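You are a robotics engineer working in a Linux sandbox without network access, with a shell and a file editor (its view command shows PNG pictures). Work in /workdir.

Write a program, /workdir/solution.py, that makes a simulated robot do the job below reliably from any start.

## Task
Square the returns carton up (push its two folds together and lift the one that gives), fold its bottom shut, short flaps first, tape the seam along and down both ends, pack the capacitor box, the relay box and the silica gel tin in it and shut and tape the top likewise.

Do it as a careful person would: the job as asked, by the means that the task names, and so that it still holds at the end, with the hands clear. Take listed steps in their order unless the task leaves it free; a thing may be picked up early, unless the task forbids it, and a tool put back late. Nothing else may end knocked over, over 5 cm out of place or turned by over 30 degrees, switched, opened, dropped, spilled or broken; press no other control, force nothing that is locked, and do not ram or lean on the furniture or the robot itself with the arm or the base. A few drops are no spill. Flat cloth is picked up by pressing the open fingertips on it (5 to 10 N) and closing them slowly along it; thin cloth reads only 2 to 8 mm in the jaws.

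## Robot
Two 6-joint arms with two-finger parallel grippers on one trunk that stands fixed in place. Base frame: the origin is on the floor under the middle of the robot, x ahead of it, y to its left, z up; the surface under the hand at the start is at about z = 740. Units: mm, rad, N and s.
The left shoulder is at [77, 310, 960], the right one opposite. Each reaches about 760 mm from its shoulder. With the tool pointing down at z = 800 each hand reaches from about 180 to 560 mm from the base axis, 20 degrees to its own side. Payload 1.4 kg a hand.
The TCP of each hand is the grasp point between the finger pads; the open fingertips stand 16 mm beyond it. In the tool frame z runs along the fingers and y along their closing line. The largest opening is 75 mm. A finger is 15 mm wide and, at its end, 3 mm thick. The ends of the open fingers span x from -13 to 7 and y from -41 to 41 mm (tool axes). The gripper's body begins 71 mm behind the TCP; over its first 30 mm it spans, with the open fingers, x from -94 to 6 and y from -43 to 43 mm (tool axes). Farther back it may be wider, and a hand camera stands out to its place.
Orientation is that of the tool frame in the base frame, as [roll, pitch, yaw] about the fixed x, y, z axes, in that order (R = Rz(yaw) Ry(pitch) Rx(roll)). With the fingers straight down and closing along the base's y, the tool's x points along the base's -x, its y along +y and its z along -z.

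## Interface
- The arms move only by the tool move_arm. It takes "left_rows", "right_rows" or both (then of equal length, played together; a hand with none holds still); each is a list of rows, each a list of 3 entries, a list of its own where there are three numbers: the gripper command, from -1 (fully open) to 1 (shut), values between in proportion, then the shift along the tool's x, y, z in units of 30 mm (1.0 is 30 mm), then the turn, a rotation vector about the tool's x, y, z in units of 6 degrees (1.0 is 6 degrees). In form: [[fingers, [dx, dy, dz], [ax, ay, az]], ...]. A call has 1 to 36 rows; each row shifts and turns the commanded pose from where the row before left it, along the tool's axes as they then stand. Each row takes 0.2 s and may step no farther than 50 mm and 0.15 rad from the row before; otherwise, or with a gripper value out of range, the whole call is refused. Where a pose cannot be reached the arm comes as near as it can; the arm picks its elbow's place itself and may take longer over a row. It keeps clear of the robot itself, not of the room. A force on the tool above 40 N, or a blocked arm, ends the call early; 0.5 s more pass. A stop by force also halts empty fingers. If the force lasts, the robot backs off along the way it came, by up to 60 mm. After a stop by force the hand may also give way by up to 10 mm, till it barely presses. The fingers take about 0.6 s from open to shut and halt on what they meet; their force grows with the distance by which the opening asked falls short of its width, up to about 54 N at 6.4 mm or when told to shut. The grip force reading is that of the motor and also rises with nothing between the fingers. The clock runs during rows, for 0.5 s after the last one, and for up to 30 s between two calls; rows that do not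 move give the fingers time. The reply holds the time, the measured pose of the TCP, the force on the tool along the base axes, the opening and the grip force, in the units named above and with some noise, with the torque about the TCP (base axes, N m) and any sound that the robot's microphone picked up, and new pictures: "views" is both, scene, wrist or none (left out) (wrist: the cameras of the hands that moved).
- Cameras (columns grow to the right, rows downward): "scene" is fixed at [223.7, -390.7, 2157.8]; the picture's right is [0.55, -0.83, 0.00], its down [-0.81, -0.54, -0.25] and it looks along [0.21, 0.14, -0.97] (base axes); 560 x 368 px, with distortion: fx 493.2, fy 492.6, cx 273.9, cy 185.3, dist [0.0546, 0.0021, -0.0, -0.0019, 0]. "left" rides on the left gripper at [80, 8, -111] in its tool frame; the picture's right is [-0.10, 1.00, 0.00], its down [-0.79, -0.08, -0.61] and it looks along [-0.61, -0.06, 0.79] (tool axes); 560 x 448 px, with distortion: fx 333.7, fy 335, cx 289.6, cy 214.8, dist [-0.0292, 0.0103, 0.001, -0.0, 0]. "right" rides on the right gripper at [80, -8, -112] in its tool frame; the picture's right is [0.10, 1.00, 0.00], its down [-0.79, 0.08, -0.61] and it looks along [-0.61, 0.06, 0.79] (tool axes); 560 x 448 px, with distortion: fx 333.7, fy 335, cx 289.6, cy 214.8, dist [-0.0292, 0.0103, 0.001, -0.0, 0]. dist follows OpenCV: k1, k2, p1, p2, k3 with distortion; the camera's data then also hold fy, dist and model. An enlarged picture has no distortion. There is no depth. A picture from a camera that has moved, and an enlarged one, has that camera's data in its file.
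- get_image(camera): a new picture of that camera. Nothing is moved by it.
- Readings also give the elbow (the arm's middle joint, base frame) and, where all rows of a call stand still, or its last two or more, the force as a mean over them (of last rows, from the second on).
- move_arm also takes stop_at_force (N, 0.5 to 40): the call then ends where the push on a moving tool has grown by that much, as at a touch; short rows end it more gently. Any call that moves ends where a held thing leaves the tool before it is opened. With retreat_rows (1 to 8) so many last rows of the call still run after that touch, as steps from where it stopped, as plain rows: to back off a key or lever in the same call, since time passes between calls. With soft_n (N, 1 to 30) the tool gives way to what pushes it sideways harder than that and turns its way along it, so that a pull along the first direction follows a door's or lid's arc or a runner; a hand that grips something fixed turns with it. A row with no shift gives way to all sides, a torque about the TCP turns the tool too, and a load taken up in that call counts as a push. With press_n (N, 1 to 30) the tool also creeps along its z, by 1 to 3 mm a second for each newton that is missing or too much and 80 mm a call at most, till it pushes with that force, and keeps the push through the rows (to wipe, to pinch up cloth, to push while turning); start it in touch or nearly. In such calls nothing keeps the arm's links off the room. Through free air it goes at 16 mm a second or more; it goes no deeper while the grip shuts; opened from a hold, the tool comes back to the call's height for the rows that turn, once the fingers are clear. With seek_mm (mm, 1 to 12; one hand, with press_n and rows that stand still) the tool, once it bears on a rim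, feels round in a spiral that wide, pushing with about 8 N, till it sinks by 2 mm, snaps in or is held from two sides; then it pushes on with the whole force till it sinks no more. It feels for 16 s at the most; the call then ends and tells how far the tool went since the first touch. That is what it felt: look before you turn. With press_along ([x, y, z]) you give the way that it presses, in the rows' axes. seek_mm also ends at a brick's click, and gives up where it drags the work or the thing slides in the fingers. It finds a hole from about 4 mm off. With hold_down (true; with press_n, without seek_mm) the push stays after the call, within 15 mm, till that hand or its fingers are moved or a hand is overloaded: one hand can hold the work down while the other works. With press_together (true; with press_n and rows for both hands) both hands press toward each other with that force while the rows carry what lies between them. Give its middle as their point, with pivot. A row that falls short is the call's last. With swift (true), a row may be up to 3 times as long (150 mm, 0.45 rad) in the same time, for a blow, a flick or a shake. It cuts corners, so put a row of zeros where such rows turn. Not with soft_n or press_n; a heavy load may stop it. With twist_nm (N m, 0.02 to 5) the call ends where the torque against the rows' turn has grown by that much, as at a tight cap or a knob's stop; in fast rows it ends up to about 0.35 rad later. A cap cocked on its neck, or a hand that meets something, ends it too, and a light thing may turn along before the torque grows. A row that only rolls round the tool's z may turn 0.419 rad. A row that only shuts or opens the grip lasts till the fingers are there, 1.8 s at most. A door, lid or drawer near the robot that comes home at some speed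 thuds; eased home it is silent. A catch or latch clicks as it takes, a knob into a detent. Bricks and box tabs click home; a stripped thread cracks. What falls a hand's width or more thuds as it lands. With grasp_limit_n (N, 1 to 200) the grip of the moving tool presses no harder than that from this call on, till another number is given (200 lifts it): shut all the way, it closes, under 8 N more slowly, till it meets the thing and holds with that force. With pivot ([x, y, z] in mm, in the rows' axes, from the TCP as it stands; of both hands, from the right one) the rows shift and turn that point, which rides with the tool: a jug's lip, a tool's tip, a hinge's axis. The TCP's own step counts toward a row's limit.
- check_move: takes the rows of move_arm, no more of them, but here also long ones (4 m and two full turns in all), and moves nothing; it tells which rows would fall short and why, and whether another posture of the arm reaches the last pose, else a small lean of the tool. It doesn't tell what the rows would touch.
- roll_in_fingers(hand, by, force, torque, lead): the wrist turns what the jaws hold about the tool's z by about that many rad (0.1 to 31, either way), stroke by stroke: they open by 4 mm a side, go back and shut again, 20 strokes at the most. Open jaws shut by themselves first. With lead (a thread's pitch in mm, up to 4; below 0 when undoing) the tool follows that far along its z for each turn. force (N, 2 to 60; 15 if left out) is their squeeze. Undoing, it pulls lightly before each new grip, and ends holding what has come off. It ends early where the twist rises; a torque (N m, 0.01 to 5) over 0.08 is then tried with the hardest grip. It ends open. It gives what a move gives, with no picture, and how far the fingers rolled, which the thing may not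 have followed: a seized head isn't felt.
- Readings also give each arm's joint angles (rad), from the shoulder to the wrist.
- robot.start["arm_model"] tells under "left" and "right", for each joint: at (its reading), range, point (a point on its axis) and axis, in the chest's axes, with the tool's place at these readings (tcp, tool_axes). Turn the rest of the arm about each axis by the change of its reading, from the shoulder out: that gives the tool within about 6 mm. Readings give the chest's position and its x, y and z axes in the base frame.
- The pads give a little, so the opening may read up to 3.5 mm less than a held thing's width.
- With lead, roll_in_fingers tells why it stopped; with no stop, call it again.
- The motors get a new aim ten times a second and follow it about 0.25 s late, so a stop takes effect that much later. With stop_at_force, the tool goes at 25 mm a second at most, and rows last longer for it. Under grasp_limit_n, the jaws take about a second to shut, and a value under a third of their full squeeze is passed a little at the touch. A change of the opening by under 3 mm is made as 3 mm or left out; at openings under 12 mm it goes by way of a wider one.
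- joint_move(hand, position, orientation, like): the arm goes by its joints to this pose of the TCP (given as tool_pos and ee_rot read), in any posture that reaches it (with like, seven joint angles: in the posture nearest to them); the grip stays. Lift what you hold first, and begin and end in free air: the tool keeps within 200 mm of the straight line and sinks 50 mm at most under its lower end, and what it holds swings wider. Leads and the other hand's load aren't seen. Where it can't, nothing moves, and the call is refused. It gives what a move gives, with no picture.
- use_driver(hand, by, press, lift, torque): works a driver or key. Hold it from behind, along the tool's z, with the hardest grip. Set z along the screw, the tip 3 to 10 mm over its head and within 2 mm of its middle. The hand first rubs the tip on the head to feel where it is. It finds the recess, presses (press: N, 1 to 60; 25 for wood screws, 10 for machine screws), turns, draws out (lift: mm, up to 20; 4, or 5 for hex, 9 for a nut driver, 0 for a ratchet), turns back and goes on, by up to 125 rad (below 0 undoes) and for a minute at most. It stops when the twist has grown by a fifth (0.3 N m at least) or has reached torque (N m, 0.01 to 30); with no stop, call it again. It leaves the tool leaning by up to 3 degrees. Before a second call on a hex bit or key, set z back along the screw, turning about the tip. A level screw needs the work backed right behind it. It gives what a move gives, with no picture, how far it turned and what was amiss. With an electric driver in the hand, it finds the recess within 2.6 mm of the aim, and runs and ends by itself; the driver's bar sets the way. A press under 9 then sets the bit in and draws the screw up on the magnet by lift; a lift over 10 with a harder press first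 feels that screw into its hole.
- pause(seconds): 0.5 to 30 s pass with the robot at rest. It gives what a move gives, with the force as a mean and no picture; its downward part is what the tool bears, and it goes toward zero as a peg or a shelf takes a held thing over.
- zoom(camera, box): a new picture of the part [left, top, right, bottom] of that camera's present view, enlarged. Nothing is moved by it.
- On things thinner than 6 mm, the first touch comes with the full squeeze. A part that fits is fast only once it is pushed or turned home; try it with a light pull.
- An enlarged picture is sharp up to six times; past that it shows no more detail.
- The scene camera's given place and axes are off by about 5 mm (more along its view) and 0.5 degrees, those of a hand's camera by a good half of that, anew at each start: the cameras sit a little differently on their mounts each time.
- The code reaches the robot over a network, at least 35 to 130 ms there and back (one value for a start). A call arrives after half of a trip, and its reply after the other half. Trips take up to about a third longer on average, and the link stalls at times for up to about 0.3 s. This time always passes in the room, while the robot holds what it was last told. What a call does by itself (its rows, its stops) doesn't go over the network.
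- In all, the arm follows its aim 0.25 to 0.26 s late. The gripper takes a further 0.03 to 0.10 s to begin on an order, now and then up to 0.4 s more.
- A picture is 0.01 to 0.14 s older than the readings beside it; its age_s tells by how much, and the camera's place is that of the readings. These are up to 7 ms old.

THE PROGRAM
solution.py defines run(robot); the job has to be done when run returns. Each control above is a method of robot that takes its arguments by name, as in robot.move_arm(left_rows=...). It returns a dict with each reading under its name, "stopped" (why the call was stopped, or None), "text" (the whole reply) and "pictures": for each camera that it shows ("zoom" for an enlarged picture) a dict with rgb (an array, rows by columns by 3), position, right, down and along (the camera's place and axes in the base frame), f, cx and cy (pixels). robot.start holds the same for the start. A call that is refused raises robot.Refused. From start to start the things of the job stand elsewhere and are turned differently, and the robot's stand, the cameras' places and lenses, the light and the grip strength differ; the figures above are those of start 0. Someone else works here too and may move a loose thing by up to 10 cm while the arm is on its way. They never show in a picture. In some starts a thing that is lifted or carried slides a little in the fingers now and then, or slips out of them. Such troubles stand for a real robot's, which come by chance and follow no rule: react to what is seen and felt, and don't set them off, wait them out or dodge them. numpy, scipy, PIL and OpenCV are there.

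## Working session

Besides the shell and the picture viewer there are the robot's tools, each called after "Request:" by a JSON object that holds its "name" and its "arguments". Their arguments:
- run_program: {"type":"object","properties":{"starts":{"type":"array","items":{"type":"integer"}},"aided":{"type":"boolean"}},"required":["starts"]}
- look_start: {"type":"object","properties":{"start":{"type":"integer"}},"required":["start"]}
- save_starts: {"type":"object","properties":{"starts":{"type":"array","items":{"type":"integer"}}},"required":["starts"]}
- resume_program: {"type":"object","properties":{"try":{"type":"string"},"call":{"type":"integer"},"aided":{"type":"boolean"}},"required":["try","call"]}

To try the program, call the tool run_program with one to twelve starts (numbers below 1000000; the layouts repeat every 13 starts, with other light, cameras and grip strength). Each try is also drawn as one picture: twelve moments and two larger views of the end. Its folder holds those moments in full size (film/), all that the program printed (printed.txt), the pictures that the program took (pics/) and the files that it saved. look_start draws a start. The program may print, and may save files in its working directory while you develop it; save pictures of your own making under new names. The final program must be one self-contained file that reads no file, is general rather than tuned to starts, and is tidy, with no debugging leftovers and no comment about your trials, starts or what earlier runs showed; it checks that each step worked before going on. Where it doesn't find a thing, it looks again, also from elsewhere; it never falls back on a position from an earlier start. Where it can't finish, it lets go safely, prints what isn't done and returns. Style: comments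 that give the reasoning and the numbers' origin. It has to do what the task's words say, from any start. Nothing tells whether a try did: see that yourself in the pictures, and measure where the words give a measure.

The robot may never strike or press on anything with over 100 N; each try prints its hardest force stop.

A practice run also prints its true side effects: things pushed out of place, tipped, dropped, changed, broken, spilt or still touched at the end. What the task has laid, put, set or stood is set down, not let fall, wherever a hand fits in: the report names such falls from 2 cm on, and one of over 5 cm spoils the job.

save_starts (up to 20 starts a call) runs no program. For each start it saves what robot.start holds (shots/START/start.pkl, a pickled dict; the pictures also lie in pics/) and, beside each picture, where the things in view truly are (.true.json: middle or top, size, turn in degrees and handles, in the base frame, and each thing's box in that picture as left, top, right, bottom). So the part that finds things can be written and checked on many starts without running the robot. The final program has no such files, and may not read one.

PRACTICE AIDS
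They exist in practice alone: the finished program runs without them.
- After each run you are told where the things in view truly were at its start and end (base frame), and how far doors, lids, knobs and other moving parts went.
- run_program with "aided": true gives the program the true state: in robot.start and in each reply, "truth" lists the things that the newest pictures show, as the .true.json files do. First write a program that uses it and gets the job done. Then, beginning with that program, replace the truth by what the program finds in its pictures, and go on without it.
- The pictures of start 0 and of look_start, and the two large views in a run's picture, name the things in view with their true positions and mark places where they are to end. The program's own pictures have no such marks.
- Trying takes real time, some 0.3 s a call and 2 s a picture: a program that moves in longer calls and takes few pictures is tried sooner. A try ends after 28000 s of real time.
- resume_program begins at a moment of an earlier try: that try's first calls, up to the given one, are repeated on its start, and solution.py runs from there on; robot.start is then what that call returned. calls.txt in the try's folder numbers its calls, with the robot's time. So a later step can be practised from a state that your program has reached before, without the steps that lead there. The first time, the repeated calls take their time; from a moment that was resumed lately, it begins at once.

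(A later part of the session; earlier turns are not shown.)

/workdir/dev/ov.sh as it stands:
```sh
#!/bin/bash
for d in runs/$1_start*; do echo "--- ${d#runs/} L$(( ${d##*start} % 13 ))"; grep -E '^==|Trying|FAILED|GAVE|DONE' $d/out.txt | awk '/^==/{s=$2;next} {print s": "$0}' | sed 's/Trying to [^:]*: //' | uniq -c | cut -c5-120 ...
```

Request:
{"name": "run_program", "arguments": {"starts": [100,101,102,117,118,119,120,121,122,123,124,125], "aided": true}}

```text
start 100: the program ran to its end; ended at 801 s after 444 calls; force stops 0; side effects: none; picture: runs/101_start100/film.png
truly, at the start (base frame, mm): returns carton middle [453.0, -290.0, 742.0], turned -6.0 degrees; capacitor box middle [602.0, 11.0, 768.0], turned -33.0 degrees; returns carton inside top [448.0, -335.0, 828.0], turned -6.0 degrees; relay box middle [466.0, 74.0, 766.0], turned -95.0 degrees; silica gel tin middle [348.0, 63.0, 771.0], turned 110.0 degrees; returns carton left bottom flap middle [409.0, -376.0, 749.0], turned to 0.0 degrees (shut 90.0, open 0.0); returns carton left wall middle [418.0, -287.0, 749.0], turned to 2.0 degrees (shut 90.0, open 0.0); returns carton front bottom flap middle [444.0, -384.0, 742.0], turned to 0.0 degrees (shut 90.0, open 0.0); returns carton left top flap middle [427.0, -197.0, 749.0], turned to 0.0 degrees (shut 90.0, open 0.0); returns carton front top flap middle [462.0, -197.0, 742.0], turned to 0.0 degrees (shut 90.0, open 0.0); returns carton back bottom flap middle [613.0, -400.0, 752.0], turned to 0.0 degrees (shut 90.0, open 0.0); returns carton back wall middle [622.0, -307.0, 752.0], turned to 178.0 degrees (shut 90.0, open 0.0); returns board middle [464.0, 74.0, 744.0], turned -95.0 degrees; returns carton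 back top flap middle [631.0, -214.0, 752.0], turned to 0.0 degrees (shut 90.0, open 0.0); red tape gun middle [504.0, -667.0, 769.0], turned 16.0 degrees
truly, at the end (base frame, mm): returns carton middle [512.0, -183.0, 792.0], turned -86.0 degrees; capacitor box middle [602.0, 11.0, 768.0], turned -33.0 degrees; returns carton inside top [425.0, -189.0, 748.0], turned -86.0 degrees; relay box middle [466.0, 74.0, 766.0], turned -95.0 degrees; silica gel tin middle [348.0, 63.0, 771.0], turned 110.0 degrees; returns carton right top flap middle [434.0, -312.0, 882.0], turned to 1.4 degrees (shut 90.0, open 0.0); red tape gun middle [426.0, -526.0, 769.0], turned 49.0 degrees; returns carton right wall middle [434.0, -313.0, 792.0], turned to 88.3 degrees (shut 90.0, open 0.0); returns carton back top flap middle [339.0, -199.0, 886.0], turned to 0.6 degrees (shut 90.0, open 0.0); returns carton right bottom flap middle [430.0, -270.0, 746.0], turned to 89.9 degrees (shut 90.0, open 0.0); returns carton back wall middle [339.0, -200.0, 792.0], turned to 91.7 degrees (shut 90.0, open 0.0); returns carton front top flap middle [511.0, -183.0, 886.0], turned to 0.4 degrees (shut 90.0, open 0.0); returns carton back bottom flap middle [382.0, -197.0, 742.0], turned to 90.2 degrees (shut 90.0, open 0.0); returns carton front bottom flap middle [469.0, -186.0, 742.0], turned to 90.2 degrees (shut 90.0, open 0.0)
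truly, parts that move: returns carton left bottom flap turns from 90 (shut) to 0 (open) degrees: 0 at the start, -19.3 to 118.7 on the way, 89.9 at the end; returns carton left wall turns from 90 (shut) to 0 (open) degrees: 2 at the start, 2 to 129.7 on the way, 88.3 at the end; returns carton front bottom flap turns from 90 (shut) to 0 (open) degrees: 0 at the start, -10.6 to 90.3 on the way, 90.2 at the end; returns carton left top flap turns from 90 (shut) to 0 (open) degrees: 0 at the start, 0 to 0.4 on the way, 0.3 at the end; returns carton front top flap turns from 90 (shut) to 0 (open) degrees: 0 at the start, -5.2 to 4.7 on the way, 0.4 at the end; returns carton back bottom flap turns from 90 (shut) to 0 (open) degrees: 0 at the start, -10.7 to 90.3 on the way, 90.2 at the end; returns carton back wall turns from 90 (shut) to 0 (open) degrees: 178 at the start, 50.3 to 178 on the way, 91.7 at the end; returns carton back top flap turns from 90 (shut) to 0 (open) degrees: 0 at the start, 0 to 7.6 on the way, 0.6 at the end

start 101: the program ran to its end; ended at 1388 s after 721 calls; force stops 0; side effects: none; picture: runs/101_start101/film.png
truly, at the start (base frame, mm): returns carton middle [425.0, -95.0, 742.0], turned -68.0 degrees; capacitor box middle [579.0, 131.0, 769.0], turned 138.0 degrees; returns carton inside top [383.0, -112.0, 828.0], turned -68.0 degrees; relay box middle [448.0, 200.0, 766.0], turned -92.0 degrees; silica gel tin middle [369.0, 128.0, 771.0], turned -112.0 degrees; returns carton left bottom flap middle [328.0, -96.0, 749.0], turned to 0.0 degrees (shut 90.0, open 0.0); returns carton front bottom flap middle [337.0, -130.0, 742.0], turned to 0.0 degrees (shut 90.0, open 0.0); returns carton left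 wall middle [412.0, -63.0, 749.0], turned to 2.0 degrees (shut 90.0, open 0.0); returns carton back bottom flap middle [400.0, -288.0, 752.0], turned to 0.0 degrees (shut 90.0, open 0.0); returns carton left top flap middle [495.0, -30.0, 749.0], turned to 0.0 degrees (shut 90.0, open 0.0); returns carton front top flap middle [512.0, -61.0, 742.0], turned to 0.0 degrees (shut 90.0, open 0.0); returns carton back wall middle [487.0, -253.0, 752.0], turned to 178.0 degrees (shut 90.0, open 0.0); returns carton back top flap middle [574.0, -219.0, 752.0], turned to 0.0 degrees (shut 90.0, open 0.0); returns board middle [446.0, 200.0, 744.0], turned -92.0 degrees
truly, at the end (base frame, mm): returns carton middle [512.0, -125.0, 792.0], turned -52.0 degrees; returns carton left wall middle [369.0, -81.0, 792.0], turned to 89.8 degrees (shut 90.0, open 0.0); returns carton left top flap middle [395.0, -115.0, 839.0], turned to 90.0 degrees (shut 90.0, open 0.0); returns carton left bottom flap middle [395.0, -115.0, 745.0], turned to 89.7 degrees (shut 90.0, open 0.0); red tape gun middle [491.0, -524.0, 769.0], turned -14.0 degrees; returns board middle [446.0, 200.0, 744.0], turned -92.0 degrees; returns carton front top flap middle [478.0, -151.0, 843.0], turned to 90.3 degrees (shut 90.0, open 0.0); returns carton back top flap middle [409.0, -204.0, 843.0], turned to 90.2 degrees (shut 90.0, open 0.0); returns carton back wall middle [375.0, -231.0, 792.0], turned to 90.2 degrees (shut 90.0, open 0.0); returns carton front bottom flap middle [478.0, -151.0, 742.0], turned to 90.0 degrees (shut 90.0, open 0.0); returns carton back bottom flap middle [409.0, -204.0, 742.0], turned to 90.0 degrees (shut 90.0, open 0.0); returns carton right top flap middle [491.0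, -240.0, 839.0], turned to 90.0 degrees (shut 90.0, open 0.0); returns carton right wall middle [518.0, -274.0, 792.0], turned to 89.8 degrees (shut 90.0, open 0.0)
truly, parts that move: returns carton left bottom flap turns from 90 (shut) to 0 (open) degrees: 0 at the start, -18.3 to 124.6 on the way, 89.7 at the end; returns carton front bottom flap turns from 90 (shut) to 0 (open) degrees: 0 at the start, -9.7 to 90.3 on the way, 90 at the end; returns carton left wall turns from 90 (shut) to 0 (open) degrees: 2 at the start, 2 to 127.8 on the way, 89.8 at the end; returns carton back bottom flap turns from 90 (shut) to 0 (open) degrees: 0 at the start, -10.6 to 90.3 on the way, 90 at the end; returns carton left top flap turns from 90 (shut) to 0 (open) degrees: 0 at the start, -0.2 to 113.3 on the way, 90 at the end; returns carton front top flap turns from 90 (shut) to 0 (open) degrees: 0 at the start, -20.5 to 90.3 on the way, 90.3 at the end; returns carton back wall turns from 90 (shut) to 0 (open) degrees: 178 at the start, 52.2 to 178 on the way, 90.2 at the end; returns carton back top flap turns from 90 (shut) to 0 (open) degrees: 0 at the start, -2.4 to 90.3 on the way, 90.2 at the end

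start 102: the program ran to its end; ended at 1004 s after 536 calls; force stops 0; side effects: none; picture: runs/101_start102/film.png
truly, at the start (base frame, mm): capacitor box middle [646.0, 77.0, 769.0], turned -45.0 degrees; returns carton inside top [475.0, -140.0, 828.0], turned -90.0 degrees; relay box middle [532.0, 140.0, 766.0], turned -90.0 degrees; silica gel tin middle [417.0, 123.0, 771.0], turned 75.0 degrees; returns carton back bottom flap middle [426.0, -310.0, 752.0], turned to 0.0 degrees (shut 90.0, open 0.0); returns carton front bottom flap middle [426.0, -140.0, 742.0], turned to 0.0 degrees (shut 90.0, open 0.0); returns carton left bottom flap middle [430.0, -105.0, 749.0], turned to 0.0 degrees (shut 90.0, open 0.0); returns carton back wall middle [520.0, -310.0, 752.0], turned to 178.0 degrees (shut 90.0, open 0.0); returns carton left wall middle [520.0, -105.0, 749.0], turned to 2.0 degrees (shut 90.0, open 0.0); returns board middle [530.0, 140.0, 744.0], turned -90.0 degrees; returns carton back top flap middle [614.0, -310.0, 752.0], turned to 0.0 degrees (shut 90.0, open 0.0); returns carton front top flap middle [614.0, -140.0, 742.0], turned to 0.0 degrees (shut 90.0, open 0.0); returns carton left top flap middle [610.0, -105.0, 749.0], turned to 0.0 degrees (shut 90.0, open 0.0)
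truly, at the end (base frame, mm): returns carton middle [531.0, -179.0, 792.0], turned -86.0 degrees; capacitor box middle [413.0, -156.0, 768.0], turned 95.0 degrees; returns carton inside top [445.0, -185.0, 748.0], turned -86.0 degrees; relay box middle [483.0, -146.0, 765.0], turned 96.0 degrees; silica gel tin middle [420.0, 123.0, 771.0], turned 76.0 degrees; returns board middle [530.0, 140.0, 744.0], turned -90.0 degrees; returns carton left wall middle [435.0, -66.0, 792.0], turned to 88.5 degrees (shut 90.0, open 0.0); returns carton left top flap middle [435.0, -66.0, 882.0], turned to 0.8 degrees (shut 90.0, open 0.0); returns carton left bottom flap middle [440.0, -109.0, 746.0], turned to 89.9 degrees (shut 90.0, open 0.0); returns carton back wall middle [358.0, -196.0, 792.0], turned to 91.5 degrees (shut 90.0, open 0.0); returns carton back top flap middle [360.0, -196.0, 886.0], turned to 2.1 degrees (shut 90.0, open 0.0); returns carton back bottom flap middle [401.0, -193.0, 742.0], turned to 90.2 degrees (shut 90.0, open 0.0); returns carton front bottom flap middle [488.0, -182.0, 742.0], turned to 90.1 degrees (shut 90.0, open 0.0); returns carton front top flap middle [532.0, -179.0, 886.0], turned to -0.6 degrees (shut 90.0, open 0.0); returns carton right bottom flap middle [450.0, -266.0, 746.0], turned to 89.9 degrees (shut 90.0, open 0.0); returns carton right wall middle [454.0, -309.0, 792.0], turned to 88.5 degrees (shut 90.0, open 0.0)
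truly, parts that move: returns carton back bottom flap turns from 90 (shut) to 0 (open) degrees: 0 at the start, -11.1 to 90.3 on the way, 90.2 at the end; returns carton front bottom flap turns from 90 (shut) to 0 (open) degrees: 0 at the start, -9.2 to 90.3 on the way, 90.1 at the end; returns carton left bottom flap turns from 90 (shut) to 0 (open) degrees: 0 at the start, -18.5 to 122.2 on the way, 89.9 at the end; returns carton back wall turns from 90 (shut) to 0 (open) degrees: 178 at the start, 51.3 to 178 on the way, 91.5 at the end; returns carton left wall turns from 90 (shut) to 0 (open) degrees: 2 at the start, 2 to 128.7 on the way, 88.5 at the end; returns carton back top flap turns from 90 (shut) to 0 (open) degrees: 0 at the start, 0 to 17 on the way, 2.1 at the end; returns carton front top flap turns from 90 (shut) to 0 (open) degrees: 0 at the start, -3.1 to 5.8 on the way, -0.6 at the end; returns carton left top flap turns from 90 (shut) to 0 (open) degrees: 0 at the start, 0 to 0.8 on the way, 0.8 at the end

start 117: the program ran to its end; ended at 1341 s after 762 calls; force stops 0; side effects: none; picture: runs/101_start117/film.png
truly, at the start (base frame, mm): capacitor box middle [608.0, 157.0, 769.0], turned 88.0 degrees; returns carton inside top [480.0, -129.0, 828.0], turned -115.0 degrees; relay box middle [476.0, 171.0, 766.0], turned -70.0 degrees; silica gel tin middle [333.0, 102.0, 767.0], turned -41.0 degrees; returns carton back bottom flap middle [364.0, -262.0, 752.0], turned to 0.0 degrees (shut 90.0, open 0.0); returns carton right bottom flap middle [352.0, -296.0, 745.0], turned to -0.0 degrees (shut 90.0, open 0.0); returns carton back wall middle [449.0, -302.0, 752.0], turned to 178.0 degrees (shut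 90.0, open 0.0); returns carton front bottom flap middle [435.0, -108.0, 742.0], turned to 0.0 degrees (shut 90.0, open 0.0); returns carton left bottom flap middle [453.0, -78.0, 749.0], turned to 0.0 degrees (shut 90.0, open 0.0); returns board middle [474.0, 170.0, 744.0], turned -70.0 degrees; returns carton left wall middle [535.0, -116.0, 749.0], turned to 2.0 degrees (shut 90.0, open 0.0); returns carton back top flap middle [534.0, -341.0, 752.0], turned to 0.0 degrees (shut 90.0, open 0.0); returns carton front top flap middle [605.0, -187.0, 742.0], turned to 0.0 degrees (shut 90.0, open 0.0); returns carton left top flap middle [617.0, -154.0, 749.0], turned to 0.0 degrees (shut 90.0, open 0.0)
truly, at the end (base frame, mm): returns carton middle [467.0, -293.0, 876.0], turned -38.0 degrees; capacitor box middle [608.0, 157.0, 769.0], turned 88.0 degrees; returns carton inside top [520.0, -224.0, 921.0], turned -38.0 degrees; relay box middle [476.0, 171.0, 766.0], turned -70.0 degrees; silica gel tin middle [333.0, 102.0, 767.0], turned -41.0 degrees; returns carton right wall middle [617.0, -299.0, 876.0], turned to 89.0 degrees (shut 90.0, open 0.0); returns carton right bottom flap middle [583.0, -272.0, 923.0], turned to 89.9 degrees (shut 90.0, open 0.0); returns carton left wall middle [424.0, -150.0, 876.0], turned to 89.0 degrees (shut 90.0, open 0.0); returns carton left bottom flap middle [458.0, -177.0, 923.0], turned to 89.9 degrees (shut 90.0, open 0.0); returns carton front bottom flap middle [493.0, -259.0, 927.0], turned to 90.2 degrees (shut 90.0, open 0.0); red tape gun middle [434.0, -536.0, 769.0], turned 53.0 degrees; returns carton front top flap middle [467.0, -292.0, 783.0], turned to 1.3 degrees (shut 90.0, open 0.0); returns carton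 right top flap middle [617.0, -299.0, 787.0], turned to -0.0 degrees (shut 90.0, open 0.0); returns carton back bottom flap middle [548.0, -191.0, 927.0], turned to 90.1 degrees (shut 90.0, open 0.0); returns carton left top flap middle [424.0, -150.0, 787.0], turned to -0.8 degrees (shut 90.0, open 0.0); returns carton back wall middle [575.0, -157.0, 876.0], turned to 91.0 degrees (shut 90.0, open 0.0)
truly, parts that move: returns carton back bottom flap turns from 90 (shut) to 0 (open) degrees: 0 at the start, -10.4 to 90.3 on the way, 90.1 at the end; returns carton right bottom flap turns from 90 (shut) to 0 (open) degrees: -0 at the start, -5.9 to 121.6 on the way, 89.9 at the end; returns carton back wall turns from 90 (shut) to 0 (open) degrees: 178 at the start, 49.5 to 178 on the way, 91 at the end; returns carton front bottom flap turns from 90 (shut) to 0 (open) degrees: 0 at the start, -9.3 to 90.3 on the way, 90.2 at the end; returns carton left bottom flap turns from 90 (shut) to 0 (open) degrees: 0 at the start, -18.8 to 124.9 on the way, 89.9 at the end; returns carton left wall turns from 90 (shut) to 0 (open) degrees: 2 at the start, 2 to 130.5 on the way, 89 at the end; returns carton back top flap turns from 90 (shut) to 0 (open) degrees: 0 at the start, -0.1 to 3.2 on the way, 1 at the end; returns carton front top flap turns from 90 (shut) to 0 (open) degrees: 0 at the start, -1.2 to 8 on the way, 1.3 at the end

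start 118: the program ran to its end; ended at 1004 s after 545 calls; force stops 0; side effects: none; picture: runs/101_start118/film.png
truly, at the start (base frame, mm): capacitor box middle [470.0, 149.0, 769.0], turned 34.0 degrees; returns carton inside top [374.0, -108.0, 828.0], turned -115.0 degrees; relay box middle [350.0, 190.0, 766.0], turned -103.0 degrees; silica gel tin middle [309.0, 97.0, 768.0], turned 163.0 degrees; returns carton front bottom flap middle [330.0, -87.0, 742.0], turned to 0.0 degrees (shut 90.0, open 0.0); returns carton back bottom flap middle [257.0, -240.0, 752.0], turned to 0.0 degrees (shut 90.0, open 0.0); returns carton left bottom flap middle [348.0, -57.0, 749.0], turned to 0.0 degrees (shut 90.0, open 0.0); returns carton back wall middle [341.0, -281.0, 752.0], turned to 178.0 degrees (shut 90.0, open 0.0); returns carton left wall middle [429.0, -95.0, 749.0], turned to 2.0 degrees (shut 90.0, open 0.0); returns carton front top flap middle [499.0, -168.0, 742.0], turned to 0.0 degrees (shut 90.0, open 0.0); returns carton left top flap middle [511.0, -134.0, 749.0], turned to 0.0 degrees (shut 90.0, open 0.0); returns carton back top flap middle [426.0, -321.0, 752.0], turned to 0.0 degrees (shut 90.0, open 0.0); returns board middle [348.0, 191.0, 744.0], turned -103.0 degrees
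truly, at the end (base frame, mm): returns carton middle [528.0, -161.0, 792.0], turned -84.0 degrees; capacitor box middle [403.0, -128.0, 768.0], turned 97.0 degrees; returns carton inside top [441.0, -169.0, 748.0], turned -84.0 degrees; relay box middle [351.0, 191.0, 766.0], turned -103.0 degrees; silica gel tin middle [309.0, 97.0, 768.0], turned 163.0 degrees; returns carton right top flap middle [453.0, -290.0, 882.0], turned to 0.7 degrees (shut 90.0, open 0.0); returns carton back top flap middle [355.0, -178.0, 886.0], turned to 0.0 degrees (shut 90.0, open 0.0); returns carton front top flap middle [527.0, -161.0, 886.0], turned to 0.4 degrees (shut 90.0, open 0.0); returns carton right wall middle [453.0, -291.0, 792.0], turned to 89.8 degrees (shut 90.0, open 0.0); returns carton back wall middle [355.0, -178.0, 792.0], turned to 90.2 degrees (shut 90.0, open 0.0); returns carton left top flap middle [429.0, -48.0, 882.0], turned to -0.9 degrees (shut 90.0, open 0.0); returns carton right bottom flap middle [449.0, -248.0, 746.0], turned to 89.8 degrees (shut 90.0, open 0.0); returns carton back bottom flap middle [398.0, -174.0, 742.0], turned to 90.1 degrees (shut 90.0, open 0.0); returns carton front bottom flap middle [485.0, -165.0, 742.0], turned to 90.1 degrees (shut 90.0, open 0.0); returns carton left wall middle [429.0, -48.0, 792.0], turned to 89.8 degrees (shut 90.0, open 0.0); returns carton left bottom flap middle [433.0, -91.0, 746.0], turned to 89.8 degrees (shut 90.0, open 0.0)
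truly, parts that move: returns carton front bottom flap turns from 90 (shut) to 0 (open) degrees: 0 at the start, -8.3 to 90.3 on the way, 90.1 at the end; returns carton back bottom flap turns from 90 (shut) to 0 (open) degrees: 0 at the start, -9.7 to 90.3 on the way, 90.1 at the end; returns carton left bottom flap turns from 90 (shut) to 0 (open) degrees: 0 at the start, -18.9 to 121.9 on the way, 89.8 at the end; returns carton back wall turns from 90 (shut) to 0 (open) degrees: 178 at the start, 47.3 to 178 on the way, 90.2 at the end; returns carton left wall turns from 90 (shut) to 0 (open) degrees: 2 at the start, 2 to 132.7 on the way, 89.8 at the end; returns carton front top flap turns from 90 (shut) to 0 (open) degrees: 0 at the start, -2.8 to 11.6 on the way, 0.4 at the end; returns carton left top flap turns from 90 (shut) to 0 (open) degrees: 0 at the start, -1.1 to 0 on the way, -0.9 at the end; returns carton back top flap turns from 90 (shut) to 0 (open) degrees: 0 at the start, 0 to 3.1 on the way, 0 at the end

start 119: the program ran to its end; ended at 1423 s after 733 calls; force stops 0; side effects: none; picture: runs/101_start119/film.png
truly, at the start (base frame, mm): returns carton middle [487.0, -145.0, 742.0], turned -102.0 degrees; capacitor box middle [422.0, 82.0, 767.0], turned -87.0 degrees; returns carton inside top [443.0, -137.0, 828.0], turned -102.0 degrees; relay box middle [549.0, 168.0, 766.0], turned -68.0 degrees; silica gel tin middle [411.0, 208.0, 770.0], turned -26.0 degrees; returns carton back bottom flap middle [361.0, -293.0, 752.0], turned to 0.0 degrees (shut 90.0, open 0.0); returns carton front bottom flap middle [395.0, -127.0, 742.0], turned to 0.0 degrees (shut 90.0, open 0.0); returns carton left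 bottom flap middle [406.0, -93.0, 749.0], turned to 0.0 degrees (shut 90.0, open 0.0); returns carton back wall middle [453.0, -312.0, 752.0], turned to 178.0 degrees (shut 90.0, open 0.0); returns carton left wall middle [494.0, -111.0, 749.0], turned to 2.0 degrees (shut 90.0, open 0.0); returns carton back top flap middle [545.0, -331.0, 752.0], turned to 0.0 degrees (shut 90.0, open 0.0); returns carton front top flap middle [579.0, -164.0, 742.0], turned to 0.0 degrees (shut 90.0, open 0.0); returns carton left top flap middle [582.0, -129.0, 749.0], turned to 0.0 degrees (shut 90.0, open 0.0)
truly, at the end (base frame, mm): returns carton middle [525.0, -128.0, 792.0], turned -53.0 degrees; returns carton left wall middle [383.0, -84.0, 792.0], turned to 88.8 degrees (shut 90.0, open 0.0); returns carton left top flap middle [410.0, -118.0, 839.0], turned to 90.0 degrees (shut 90.0, open 0.0); returns carton left bottom flap middle [410.0, -118.0, 745.0], turned to 89.7 degrees (shut 90.0, open 0.0); returns carton front top flap middle [490.0, -154.0, 843.0], turned to 90.3 degrees (shut 90.0, open 0.0); red tape gun middle [518.0, -609.0, 769.0], turned 21.0 degrees; returns carton back top flap middle [422.0, -209.0, 843.0], turned to 90.2 degrees (shut 90.0, open 0.0); returns carton front bottom flap middle [490.0, -154.0, 742.0], turned to 90.0 degrees (shut 90.0, open 0.0); returns carton back wall middle [387.0, -234.0, 792.0], turned to 91.2 degrees (shut 90.0, open 0.0); returns carton back bottom flap middle [422.0, -209.0, 742.0], turned to 90.0 degrees (shut 90.0, open 0.0); returns board middle [547.0, 168.0, 744.0], turned -68.0 degrees; returns carton right top flap middle [502.0, -245.0, 839.0], turned to 90.0 degrees (shut 90.0, open 0.0); returns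 carton right wall middle [528.0, -279.0, 792.0], turned to 88.8 degrees (shut 90.0, open 0.0)
truly, parts that move: returns carton back bottom flap turns from 90 (shut) to 0 (open) degrees: 0 at the start, -10 to 90.3 on the way, 90 at the end; returns carton front bottom flap turns from 90 (shut) to 0 (open) degrees: 0 at the start, -9.6 to 90.3 on the way, 90 at the end; returns carton left bottom flap turns from 90 (shut) to 0 (open) degrees: 0 at the start, -18.8 to 122.6 on the way, 89.7 at the end; returns carton back wall turns from 90 (shut) to 0 (open) degrees: 178 at the start, 53.8 to 178 on the way, 91.2 at the end; returns carton left wall turns from 90 (shut) to 0 (open) degrees: 2 at the start, 2 to 126.2 on the way, 88.8 at the end; returns carton back top flap turns from 90 (shut) to 0 (open) degrees: 0 at the start, -1.8 to 90.3 on the way, 90.2 at the end; returns carton front top flap turns from 90 (shut) to 0 (open) degrees: 0 at the start, -18.3 to 90.3 on the way, 90.3 at the end; returns carton left top flap turns from 90 (shut) to 0 (open) degrees: 0 at the start, 0 to 113.6 on the way, 90 at the end

start 120: the program ran to its end; ended at 1421 s after 744 calls; force stops 0; side effects: none; picture: runs/101_start120/film.png
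truly, at the start (base frame, mm): returns carton middle [476.0, -154.0, 742.0], turned -54.0 degrees; capacitor box middle [585.0, 170.0, 769.0], turned 16.0 degrees; returns carton inside top [440.0, -180.0, 828.0], turned -54.0 degrees; relay box middle [505.0, 101.0, 766.0], turned -76.0 degrees; silica gel tin middle [374.0, 95.0, 771.0], turned 38.0 degrees; returns carton left bottom flap middle [383.0, -178.0, 749.0], turned to 0.0 degrees (shut 90.0, open 0.0); returns carton front bottom flap middle [400.0, -209.0, 742.0], turned to 0.0 degrees (shut 90.0, open 0.0); returns carton left wall middle [456.0, -126.0, 749.0], turned to 2.0 degrees (shut 90.0, open 0.0); returns carton back bottom flap middle [500.0, -347.0, 752.0], turned to 0.0 degrees (shut 90.0, open 0.0); returns carton back wall middle [576.0, -292.0, 752.0], turned to 178.0 degrees (shut 90.0, open 0.0); returns carton left top flap middle [529.0, -73.0, 749.0], turned to 0.0 degrees (shut 90.0, open 0.0); returns carton front top flap middle [552.0, -99.0, 742.0], turned to 0.0 degrees (shut 90.0, open 0.0); returns carton back top flap middle [652.0, -237.0, 752.0], turned to 0.0 degrees (shut 90.0, open 0.0)
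truly, at the end (base frame, mm): returns carton middle [509.0, -130.0, 792.0], turned -50.0 degrees; returns carton left wall middle [364.0, -93.0, 792.0], turned to 90.0 degrees (shut 90.0, open 0.0); returns carton left top flap middle [392.0, -126.0, 839.0], turned to 90.0 degrees (shut 90.0, open 0.0); returns carton left bottom flap middle [392.0, -126.0, 745.0], turned to 89.7 degrees (shut 90.0, open 0.0); red tape gun middle [485.0, -661.0, 769.0], turned -10.0 degrees; returns carton back top flap middle [410.0, -214.0, 843.0], turned to 90.2 degrees (shut 90.0, open 0.0); returns carton front top flap middle [476.0, -158.0, 843.0], turned to 90.3 degrees (shut 90.0, open 0.0); returns carton back wall middle [377.0, -242.0, 792.0], turned to 90.0 degrees (shut 90.0, open 0.0); returns board middle [503.0, 101.0, 744.0], turned -76.0 degrees; returns carton back bottom flap middle [410.0, -214.0, 742.0], turned to 90.0 degrees (shut 90.0, open 0.0); returns carton front bottom flap middle [476.0, -158.0, 742.0], turned to 90.0 degrees (shut 90.0, open 0.0); returns carton right top flap middle [494.0, -246.0, 839.0], turned to 90.0 degrees (shut 90.0, open 0.0); returns carton right wall middle [522.0, -279.0, 792.0], turned to 90.0 degrees (shut 90.0, open 0.0)
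truly, parts that move: returns carton left bottom flap turns from 90 (shut) to 0 (open) degrees: 0 at the start, -18.4 to 122.5 on the way, 89.7 at the end; returns carton front bottom flap turns from 90 (shut) to 0 (open) degrees: 0 at the start, -8.9 to 90.3 on the way, 90 at the end; returns carton left wall turns from 90 (shut) to 0 (open) degrees: 2 at the start, 2 to 131.2 on the way, 90 at the end; returns carton back bottom flap turns from 90 (shut) to 0 (open) degrees: 0 at the start, -10.2 to 90.3 on the way, 90 at the end; returns carton back wall turns from 90 (shut) to 0 (open) degrees: 178 at the start, 48.8 to 178 on the way, 90 at the end; returns carton left top flap turns from 90 (shut) to 0 (open) degrees: 0 at the start, -0.5 to 111.6 on the way, 90 at the end; returns carton front top flap turns from 90 (shut) to 0 (open) degrees: 0 at the start, -17.3 to 90.3 on the way, 90.3 at the end; returns carton back top flap turns from 90 (shut) to 0 (open) degrees: 0 at the start, -0.9 to 90.3 on the way, 90.2 at the end

start 121: the program ran to its end; ended at 1589 s after 971 calls; force stops 1, the hardest at 40 N; side effects: none; picture: runs/101_start121/film.png
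truly, at the start (base frame, mm): returns carton middle [429.0, -274.0, 742.0], turned -98.0 degrees; capacitor box middle [499.0, -38.0, 769.0], turned -115.0 degrees; returns carton inside top [385.0, -268.0, 828.0], turned -98.0 degrees; relay box middle [448.0, 64.0, 766.0], turned -110.0 degrees; silica gel tin middle [293.0, 137.0, 763.0], turned 147.0 degrees; returns carton back bottom flap middle [312.0, -429.0, 752.0], turned to 0.0 degrees (shut 90.0, open 0.0); returns carton front bottom flap middle [336.0, -261.0, 742.0], turned to 0.0 degrees (shut 90.0, open 0.0); returns carton back wall middle [405.0, -442.0, 752.0], turned to 178.0 degrees (shut 90.0, open 0.0); returns carton left bottom flap middle [345.0, -227.0, 749.0], turned to 0.0 degrees (shut 90.0, open 0.0); returns carton left wall middle [434.0, -239.0, 749.0], turned to 2.0 degrees (shut 90.0, open 0.0); returns carton back top flap middle [498.0, -456.0, 752.0], turned to 0.0 degrees (shut 90.0, open 0.0); returns carton front top flap middle [522.0, -288.0, 742.0], turned to 0.0 degrees (shut 90.0, open 0.0); returns carton left top flap middle [523.0, -252.0, 749.0], turned to 0.0 degrees (shut 90.0, open 0.0); red tape gun middle [442.0, -699.0, 769.0], turned 9.0 degrees; returns board middle [446.0, 65.0, 744.0], turned -110.0 degrees
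truly, at the end (base frame, mm): returns carton middle [369.0, -280.0, 876.0], turned -46.0 degrees; capacitor box middle [524.0, -40.0, 769.0], turned -97.0 degrees; returns carton inside top [431.0, -219.0, 921.0], turned -46.0 degrees; relay box middle [449.0, 70.0, 766.0], turned -107.0 degrees; silica gel tin middle [293.0, 137.0, 763.0], turned 147.0 degrees; returns carton right bottom flap middle [486.0, -276.0, 923.0], turned to 90.0 degrees (shut 90.0, open 0.0); returns carton right wall middle [516.0, -307.0, 876.0], turned to 89.5 degrees (shut 90.0, open 0.0); returns carton front bottom flap middle [400.0, -250.0, 927.0], turned to 90.2 degrees (shut 90.0, open 0.0); returns carton back bottom flap middle [463.0, -190.0, 927.0], turned to 90.3 degrees (shut 90.0, open 0.0); returns carton right top flap middle [516.0, -308.0, 787.0], turned to -0.1 degrees (shut 90.0, open 0.0); returns carton left bottom flap middle [377.0, -163.0, 923.0], turned to 90.0 degrees (shut 90.0, open 0.0); returns carton back wall middle [495.0, -160.0, 876.0], turned to 90.5 degrees (shut 90.0, open 0.0); returns carton front top flap middle [369.0, -280.0, 783.0], turned to 0.0 degrees (shut 90.0, open 0.0); red tape gun middle [436.0, -555.0, 769.0], turned 44.0 degrees; returns carton left wall middle [347.0, -132.0, 876.0], turned to 89.5 degrees (shut 90.0, open 0.0); returns carton back top flap middle [494.0, -160.0, 783.0], turned to 0.9 degrees (shut 90.0, open 0.0)
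truly, parts that move: returns carton back bottom flap turns from 90 (shut) to 0 (open) degrees: 0 at the start, -11.1 to 90.3 on the way, 90.3 at the end; returns carton front bottom flap turns from 90 (shut) to 0 (open) degrees: 0 at the start, -9.4 to 90.3 on the way, 90.2 at the end; returns carton back wall turns from 90 (shut) to 0 (open) degrees: 178 at the start, 48.3 to 178 on the way, 90.5 at the end; returns carton left bottom flap turns from 90 (shut) to 0 (open) degrees: 0 at the start, -19.3 to 122.5 on the way, 90 at the end; returns carton left wall turns from 90 (shut) to 0 (open) degrees: 2 at the start, 2 to 131.7 on the way, 89.5 at the end; returns carton back top flap turns from 90 (shut) to 0 (open) degrees: 0 at the start, 0 to 5.1 on the way, 0.9 at the end; returns carton front top flap turns from 90 (shut) to 0 (open) degrees: 0 at the start, -4.3 to 5.2 on the way, 0 at the end; returns carton left top flap turns from 90 (shut) to 0 (open) degrees: 0 at the start, 0 to 1.8 on the way, 1.1 at the end

start 122: the program ran to its end; ended at 1337 s after 702 calls; force stops 0; side effects: none; picture: runs/101_start122/film.png
truly, at the start (base frame, mm): returns carton middle [468.0, -130.0, 742.0], turned -85.0 degrees; capacitor box middle [630.0, 83.0, 769.0], turned -83.0 degrees; returns carton inside top [424.0, -133.0, 828.0], turned -85.0 degrees; relay box middle [538.0, 147.0, 766.0], turned -92.0 degrees; silica gel tin middle [425.0, 216.0, 771.0], turned 142.0 degrees; returns carton front bottom flap middle [375.0, -137.0, 742.0], turned to 0.0 degrees (shut 90.0, open 0.0); returns carton left bottom flap middle [376.0, -102.0, 749.0], turned to 0.0 degrees (shut 90.0, open 0.0); returns carton back bottom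 flap middle [389.0, -306.0, 752.0], turned to 0.0 degrees (shut 90.0, open 0.0); returns carton left wall middle [466.0, -95.0, 749.0], turned to 2.0 degrees (shut 90.0, open 0.0); returns carton back wall middle [482.0, -299.0, 752.0], turned to 178.0 degrees (shut 90.0, open 0.0); returns carton front top flap middle [562.0, -122.0, 742.0], turned to 0.0 degrees (shut 90.0, open 0.0); returns carton left top flap middle [555.0, -87.0, 749.0], turned to 0.0 degrees (shut 90.0, open 0.0); returns carton back top flap middle [576.0, -291.0, 752.0], turned to 0.0 degrees (shut 90.0, open 0.0); returns board middle [536.0, 147.0, 744.0], turned -92.0 degrees
truly, at the end (base frame, mm): returns carton middle [521.0, -126.0, 792.0], turned -52.0 degrees; returns carton left wall middle [377.0, -84.0, 792.0], turned to 89.8 degrees (shut 90.0, open 0.0); returns carton left top flap middle [404.0, -117.0, 839.0], turned to 90.0 degrees (shut 90.0, open 0.0); returns carton left bottom flap middle [404.0, -117.0, 745.0], turned to 89.7 degrees (shut 90.0, open 0.0); returns carton front top flap middle [487.0, -152.0, 843.0], turned to 90.3 degrees (shut 90.0, open 0.0); red tape gun middle [558.0, -599.0, 769.0], turned 4.0 degrees; returns carton back top flap middle [418.0, -206.0, 843.0], turned to 90.2 degrees (shut 90.0, open 0.0); returns board middle [536.0, 147.0, 744.0], turned -92.0 degrees; returns carton back wall middle [384.0, -233.0, 792.0], turned to 90.2 degrees (shut 90.0, open 0.0); returns carton front bottom flap middle [487.0, -152.0, 742.0], turned to 90.0 degrees (shut 90.0, open 0.0); returns carton back bottom flap middle [418.0, -206.0, 742.0], turned to 90.0 degrees (shut 90.0, open 0.0); returns carton right top flap middle [501.0, -241.0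, 839.0], turned to 90.0 degrees (shut 90.0, open 0.0); returns carton right wall middle [527.0, -275.0, 792.0], turned to 89.8 degrees (shut 90.0, open 0.0)
truly, parts that move: returns carton front bottom flap turns from 90 (shut) to 0 (open) degrees: 0 at the start, -8.9 to 90.3 on the way, 90 at the end; returns carton left bottom flap turns from 90 (shut) to 0 (open) degrees: 0 at the start, -17.9 to 123.2 on the way, 89.7 at the end; returns carton back bottom flap turns from 90 (shut) to 0 (open) degrees: 0 at the start, -10 to 90.3 on the way, 90 at the end; returns carton left wall turns from 90 (shut) to 0 (open) degrees: 2 at the start, 2 to 127.8 on the way, 89.8 at the end; returns carton back wall turns from 90 (shut) to 0 (open) degrees: 178 at the start, 52.2 to 178 on the way, 90.2 at the end; returns carton front top flap turns from 90 (shut) to 0 (open) degrees: 0 at the start, -19.4 to 90.3 on the way, 90.3 at the end; returns carton left top flap turns from 90 (shut) to 0 (open) degrees: 0 at the start, 0 to 112 on the way, 90 at the end; returns carton back top flap turns from 90 (shut) to 0 (open) degrees: 0 at the start, -1.4 to 90.3 on the way, 90.2 at the end

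start 123: the program ran to its end; ended at 1384 s after 734 calls; force stops 0; side effects: none; picture: runs/101_start123/film.png
truly, at the start (base frame, mm): returns carton middle [491.0, -7.0, 742.0], turned -85.0 degrees; capacitor box middle [599.0, 328.0, 769.0], turned -21.0 degrees; returns carton inside top [446.0, -10.0, 828.0], turned -85.0 degrees; relay box middle [494.0, 263.0, 766.0], turned -79.0 degrees; silica gel tin middle [611.0, 191.0, 769.0], turned -178.0 degrees; returns carton front bottom flap middle [397.0, -15.0, 742.0], turned to 0.0 degrees (shut 90.0, open 0.0); returns carton left bottom flap middle [398.0, 21.0, 749.0], turned to 0.0 degrees (shut 90.0, open 0.0); returns carton back bottom flap middle [412.0, -184.0, 752.0], turned to 0.0 degrees (shut 90.0, open 0.0); returns board middle [492.0, 263.0, 744.0], turned -79.0 degrees; returns carton left wall middle [488.0, 28.0, 749.0], turned to 2.0 degrees (shut 90.0, open 0.0); returns carton back wall middle [505.0, -176.0, 752.0], turned to 178.0 degrees (shut 90.0, open 0.0); returns carton left top flap middle [578.0, 36.0, 749.0], turned to 0.0 degrees (shut 90.0, open 0.0); returns carton front top flap middle [584.0, 1.0, 742.0], turned to 0.0 degrees (shut 90.0, open 0.0); returns carton back top flap middle [599.0, -168.0, 752.0], turned to 0.0 degrees (shut 90.0, open 0.0)
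truly, at the end (base frame, mm): returns carton middle [528.0, -118.0, 792.0], turned -50.0 degrees; returns carton left wall middle [384.0, -81.0, 792.0], turned to 89.1 degrees (shut 90.0, open 0.0); returns carton left top flap middle [412.0, -114.0, 839.0], turned to 90.0 degrees (shut 90.0, open 0.0); returns carton left bottom flap middle [412.0, -114.0, 745.0], turned to 89.7 degrees (shut 90.0, open 0.0); returns carton front top flap middle [495.0, -146.0, 843.0], turned to 90.3 degrees (shut 90.0, open 0.0); returns carton back top flap middle [429.0, -204.0, 843.0], turned to 90.2 degrees (shut 90.0, open 0.0); red tape gun middle [499.0, -467.0, 769.0], turned -13.0 degrees; returns carton right top flap middle [512.0, -236.0, 839.0], turned to 90.0 degrees (shut 90.0, open 0.0); returns carton back wall middle [396.0, -231.0, 792.0], turned to 90.9 degrees (shut 90.0, open 0.0); returns carton front bottom flap middle [495.0, -146.0, 742.0], turned to 90.0 degrees (shut 90.0, open 0.0); returns carton right wall middle [540.0, -268.0, 792.0], turned to 89.1 degrees (shut 90.0, open 0.0); returns carton back bottom flap middle [429.0, -204.0, 742.0], turned to 90.0 degrees (shut 90.0, open 0.0); returns board middle [492.0, 263.0, 744.0], turned -79.0 degrees
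truly, parts that move: returns carton front bottom flap turns from 90 (shut) to 0 (open) degrees: 0 at the start, -8 to 90.3 on the way, 90 at the end; returns carton left bottom flap turns from 90 (shut) to 0 (open) degrees: 0 at the start, -19.1 to 123.8 on the way, 89.7 at the end; returns carton back bottom flap turns from 90 (shut) to 0 (open) degrees: 0 at the start, -11.3 to 90.3 on the way, 90 at the end; returns carton left wall turns from 90 (shut) to 0 (open) degrees: 2 at the start, 2 to 130.1 on the way, 89.1 at the end; returns carton back wall turns from 90 (shut) to 0 (open) degrees: 178 at the start, 49.9 to 178 on the way, 90.9 at the end; returns carton left top flap turns from 90 (shut) to 0 (open) degrees: 0 at the start, 0 to 111.3 on the way, 90 at the end; returns carton front top flap turns from 90 (shut) to 0 (open) degrees: 0 at the start, -14.7 to 90.3 on the way, 90.3 at the end; returns carton back top flap turns from 90 (shut) to 0 (open) degrees: 0 at the start, -0.3 to 90.3 on the way, 90.2 at the end

start 124: the program ran to its end; ended at 1462 s after 732 calls; force stops 0; side effects: none; picture: runs/101_start124/film.png
truly, at the start (base frame, mm): returns carton middle [315.0, -110.0, 742.0], turned -92.0 degrees; capacitor box middle [507.0, 168.0, 769.0], turned -67.0 degrees; returns carton inside top [271.0, -108.0, 828.0], turned -92.0 degrees; relay box middle [387.0, 141.0, 766.0], turned -81.0 degrees; silica gel tin middle [274.0, 119.0, 771.0], turned 143.0 degrees; returns carton left wall middle [317.0, -74.0, 749.0], turned to 2.0 degrees (shut 90.0, open 0.0); returns board middle [385.0, 141.0, 744.0], turned -81.0 degrees; returns carton left bottom flap middle [227.0, -71.0, 749.0], turned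 to 0.0 degrees (shut 90.0, open 0.0); returns carton left top flap middle [406.0, -78.0, 749.0], turned to 0.0 degrees (shut 90.0, open 0.0); returns carton front bottom flap middle [222.0, -106.0, 742.0], turned to 0.0 degrees (shut 90.0, open 0.0); returns carton front top flap middle [409.0, -113.0, 742.0], turned to 0.0 degrees (shut 90.0, open 0.0); returns carton back wall middle [309.0, -279.0, 752.0], turned to 178.0 degrees (shut 90.0, open 0.0); returns carton back bottom flap middle [215.0, -276.0, 752.0], turned to 0.0 degrees (shut 90.0, open 0.0); returns carton back top flap middle [403.0, -283.0, 752.0], turned to 0.0 degrees (shut 90.0, open 0.0)
truly, at the end (base frame, mm): returns carton middle [529.0, -114.0, 792.0], turned -51.0 degrees; returns carton left wall middle [385.0, -77.0, 792.0], turned to 88.7 degrees (shut 90.0, open 0.0); returns carton left top flap middle [413.0, -109.0, 839.0], turned to 90.0 degrees (shut 90.0, open 0.0); returns board middle [385.0, 141.0, 744.0], turned -81.0 degrees; returns carton left bottom flap middle [413.0, -109.0, 745.0], turned to 89.7 degrees (shut 90.0, open 0.0); returns carton front top flap middle [495.0, -142.0, 843.0], turned to 90.3 degrees (shut 90.0, open 0.0); returns carton back top flap middle [430.0, -200.0, 843.0], turned to 90.2 degrees (shut 90.0, open 0.0); red tape gun middle [345.0, -605.0, 769.0], turned -8.0 degrees; returns carton back wall middle [397.0, -227.0, 792.0], turned to 91.3 degrees (shut 90.0, open 0.0); returns carton front bottom flap middle [495.0, -142.0, 742.0], turned to 90.0 degrees (shut 90.0, open 0.0); returns carton back bottom flap middle [430.0, -200.0, 742.0], turned to 90.0 degrees (shut 90.0, open 0.0); returns carton right top flap middle [512.0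, -232.0, 839.0], turned to 90.0 degrees (shut 90.0, open 0.0); returns carton right wall middle [540.0, -265.0, 792.0], turned to 88.7 degrees (shut 90.0, open 0.0)
truly, parts that move: returns carton left wall turns from 90 (shut) to 0 (open) degrees: 2 at the start, 2 to 126.1 on the way, 88.7 at the end; returns carton left bottom flap turns from 90 (shut) to 0 (open) degrees: 0 at the start, -17.6 to 122.8 on the way, 89.7 at the end; returns carton left top flap turns from 90 (shut) to 0 (open) degrees: 0 at the start, 0 to 111.3 on the way, 90 at the end; returns carton front bottom flap turns from 90 (shut) to 0 (open) degrees: 0 at the start, -9.9 to 90.3 on the way, 90 at the end; returns carton front top flap turns from 90 (shut) to 0 (open) degrees: 0 at the start, -14.8 to 90.3 on the way, 90.3 at the end; returns carton back wall turns from 90 (shut) to 0 (open) degrees: 178 at the start, 53.9 to 178 on the way, 91.3 at the end; returns carton back bottom flap turns from 90 (shut) to 0 (open) degrees: 0 at the start, -9.5 to 90.3 on the way, 90 at the end; returns carton back top flap turns from 90 (shut) to 0 (open) degrees: 0 at the start, -2.7 to 90.3 on the way, 90.2 at the end

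start 125: the program ran to its end; ended at 1437 s after 758 calls; force stops 0; side effects: none; picture: runs/101_start125/film.png
truly, at the start (base frame, mm): returns carton middle [435.0, -225.0, 742.0], turned -92.0 degrees; capacitor box middle [573.0, 7.0, 769.0], turned 3.0 degrees; returns carton inside top [390.0, -223.0, 828.0], turned -92.0 degrees; relay box middle [480.0, 104.0, 766.0], turned -108.0 degrees; silica gel tin middle [401.0, 76.0, 771.0], turned 65.0 degrees; returns carton left bottom flap middle [346.0, -186.0, 749.0], turned to 0.0 degrees (shut 90.0, open 0.0); returns carton front bottom flap middle [341.0, -221.0, 742.0], turned to 0.0 degrees (shut 90.0, open 0.0); returns carton left wall middle [436.0, -189.0, 749.0], turned to 2.0 degrees (shut 90.0, open 0.0); returns carton back bottom flap middle [335.0, -391.0, 752.0], turned to 0.0 degrees (shut 90.0, open 0.0); returns carton back wall middle [428.0, -394.0, 752.0], turned to 178.0 degrees (shut 90.0, open 0.0); returns carton left top flap middle [526.0, -193.0, 749.0], turned to 0.0 degrees (shut 90.0, open 0.0); returns carton front top flap middle [528.0, -228.0, 742.0], turned to 0.0 degrees (shut 90.0, open 0.0); returns carton back top flap middle [522.0, -398.0, 752.0], turned to 0.0 degrees (shut 90.0, open 0.0); returns board middle [478.0, 105.0, 744.0], turned -108.0 degrees
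truly, at the end (base frame, mm): returns carton middle [523.0, -119.0, 792.0], turned -50.0 degrees; returns carton left wall middle [379.0, -82.0, 792.0], turned to 88.8 degrees (shut 90.0, open 0.0); returns carton left top flap middle [408.0, -115.0, 839.0], turned to 90.0 degrees (shut 90.0, open 0.0); returns carton left bottom flap middle [408.0, -115.0, 745.0], turned to 89.7 degrees (shut 90.0, open 0.0); returns board middle [478.0, 105.0, 744.0], turned -108.0 degrees; red tape gun middle [464.0, -648.0, 769.0], turned 7.0 degrees; returns carton front top flap middle [490.0, -147.0, 843.0], turned to 90.3 degrees (shut 90.0, open 0.0); returns carton back top flap middle [425.0, -205.0, 843.0], turned to 90.2 degrees (shut 90.0, open 0.0); returns carton back wall middle [391.0, -233.0, 792.0], turned to 91.2 degrees (shut 90.0, open 0.0); returns carton front bottom flap middle [490.0, -147.0, 742.0], turned to 90.0 degrees (shut 90.0, open 0.0); returns carton back bottom flap middle [425.0, -205.0, 742.0], turned to 90.0 degrees (shut 90.0, open 0.0); returns carton right top flap middle [507.0, -237.0, 839.0], turned to 90.0 degrees (shut 90.0, open 0.0); returns carton right wall middle [535.0, -270.0, 792.0], turned to 88.8 degrees (shut 90.0, open 0.0)
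truly, parts that move: returns carton left bottom flap turns from 90 (shut) to 0 (open) degrees: 0 at the start, -18.1 to 123.1 on the way, 89.7 at the end; returns carton front bottom flap turns from 90 (shut) to 0 (open) degrees: 0 at the start, -10.1 to 90.3 on the way, 90 at the end; returns carton left wall turns from 90 (shut) to 0 (open) degrees: 2 at the start, 2 to 129 on the way, 88.8 at the end; returns carton back bottom flap turns from 90 (shut) to 0 (open) degrees: 0 at the start, -10.7 to 90.3 on the way, 90 at the end; returns carton back wall turns from 90 (shut) to 0 (open) degrees: 178 at the start, 51 to 178 on the way, 91.2 at the end; returns carton left top flap turns from 90 (shut) to 0 (open) degrees: 0 at the start, -0.1 to 111.5 on the way, 90 at the end; returns carton front top flap turns from 90 (shut) to 0 (open) degrees: 0 at the start, -16.7 to 90.3 on the way, 90.3 at the end; returns carton back top flap turns from 90 (shut) to 0 (open) degrees: 0 at the start, -3.3 to 90.3 on the way, 90.2 at the end
```

```bash
cd /workdir; dev/ov.sh 101; grep -h "joints" runs/101_start*/out.txt | cut -c1-200
```

```text
--- 101_start100 L9
  5 9: there is no place to pass the capacitor box on.
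  1 9: GAVE UP pack the capacitor box
--- 101_start101 L10
  1 9: the capacitor box is not where it was.
  1 16: DONE
--- 101_start102 L11
  1 9: a finger came down on the capacitor box.
  1 11: the silica gel tin is not in the hand.
  4 11: an arm was stopped on its way.
  1 11: GAVE UP pack the silica gel tin
--- 101_start117 L0
  3 7: the tape does not cover the seam and both ends.
  1 7: an arm was stopped on its way.
  1 7: the tape does not cover the seam and both ends.
  1 7: GAVE UP tape the bottom
--- 101_start118 L1
  1 10: the relay box is not where it was.
  4 10: a finger came down on the relay box.
  1 10: GAVE UP pack the relay box
--- 101_start119 L2
  1 11: the silica gel tin is not where it was.
  1 16: DONE
--- 101_start120 L3
  1 10: the relay box is not where it was.
  1 11: the silica gel tin is not where it was.
  1 16: DONE
--- 101_start121 L4
  1 1: an arm was stopped on its way.
  2 1: the carton's fold did not give.
  5 7: the tape does not cover the seam and both ends.
  1 7: GAVE UP tape the bottom
--- 101_start122 L5
  1 9: the capacitor box is not where it was.
  1 16: DONE
--- 101_start123 L6
  1 11: the silica gel tin is not where it was.
  1 16: DONE
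--- 101_start124 L7
  1 3: the carton does not stay square.
  1 12: an arm was stopped on its way.
  1 16: DONE
--- 101_start125 L8
  2 9: a finger came down on the capacitor box.
  1 10: the relay box is not where it was.
  1 11: the silica gel tin is not where it was.
  1 16: DONE
      joints [ 0.7  0.5  0.4 -0.7 -1.1  0.1] [ 0.7 -0.3 -0.4 -1.7 -3.1 -0.2] [28.4 -7.9  0. ] 0.7694604744292048
      joints [ 0.2 -0.3  0.4 -1.4  0.   4.2] [-1.6 -0.1 -0.6 -1.   1.1  0.8] [-2.8  2.5  0. ] 0.8932729630934335
      joints [-0.1  0.3  0.1  0.3  0.   1.2] [-1.5 -0.2  0.1  1.   0.8 -0.8] [ -4.1 -13.9   0. ] 0.9949098260826933
      joints [-0.   0.3 -0.  -0.6 -1.9 -1.8] [-1.7  0.1  0.3  0.1 -0.2  1.7] [-3.  -6.3  0. ] 0.8915875445567981
      joints [-1.9  0.1 -0.7 -6.  -0.3  0. ] [-2.9 -0.6 -0.2 -1.5 -0.4 -0.1] [ 10.1 -28.2   0. ] 1.2473668218355085
      joints [1.4 0.4 0.3 3.3 0.2 2.8] [-0.6 -0.2 -0.2  0.9  2.4 -0.1] [3.3 4.8 0. ] 0.9790541036237955
      joints [-1.2 -0.1  0.3 -1.4 -0.9  0.9] [-1.9 -0.4  0.3  3.5 -1.7  1.2] [ -2.1 -19.    0. ] 0.9699676496326319
      joints [ 1.3  0.4  0.3  1.9 -0.6 -0.8] [-0.7 -0.3 -0.6  1.1  2.1 -0.8] [-1.4  0.9  0. ] 0.9587786170474994
      joints [-0.7  0.4  0.3  1.5  3.3  3.5] [-0.1 -0.7  0.7  0.5 -0.2 -0.8] [1.  1.3 0. ] 0.8650883285042527
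      joints [-0.6 -0.2  0.1 -0.6  0.8 -0.7] [-1.6 -0.1  0.8  2.   0.5 -2.1] [13.  -8.2  0. ] 1.0300345907221775
      joints [ 1.1  0.4  0.6  1.8 -0.4  0.3] [-0.3  0.3 -0.   0.3 -2.6 -3.7] [-12.9 -22.    0. ] 0.9506432857384344
      joints [ 0.5  0.   0.4 -0.1 -0.1  2.3] [-0.9  0.4 -0.5 -0.4  1.4  0.3] [-1.9 -4.7  0. ] 0.9467082141036076
```

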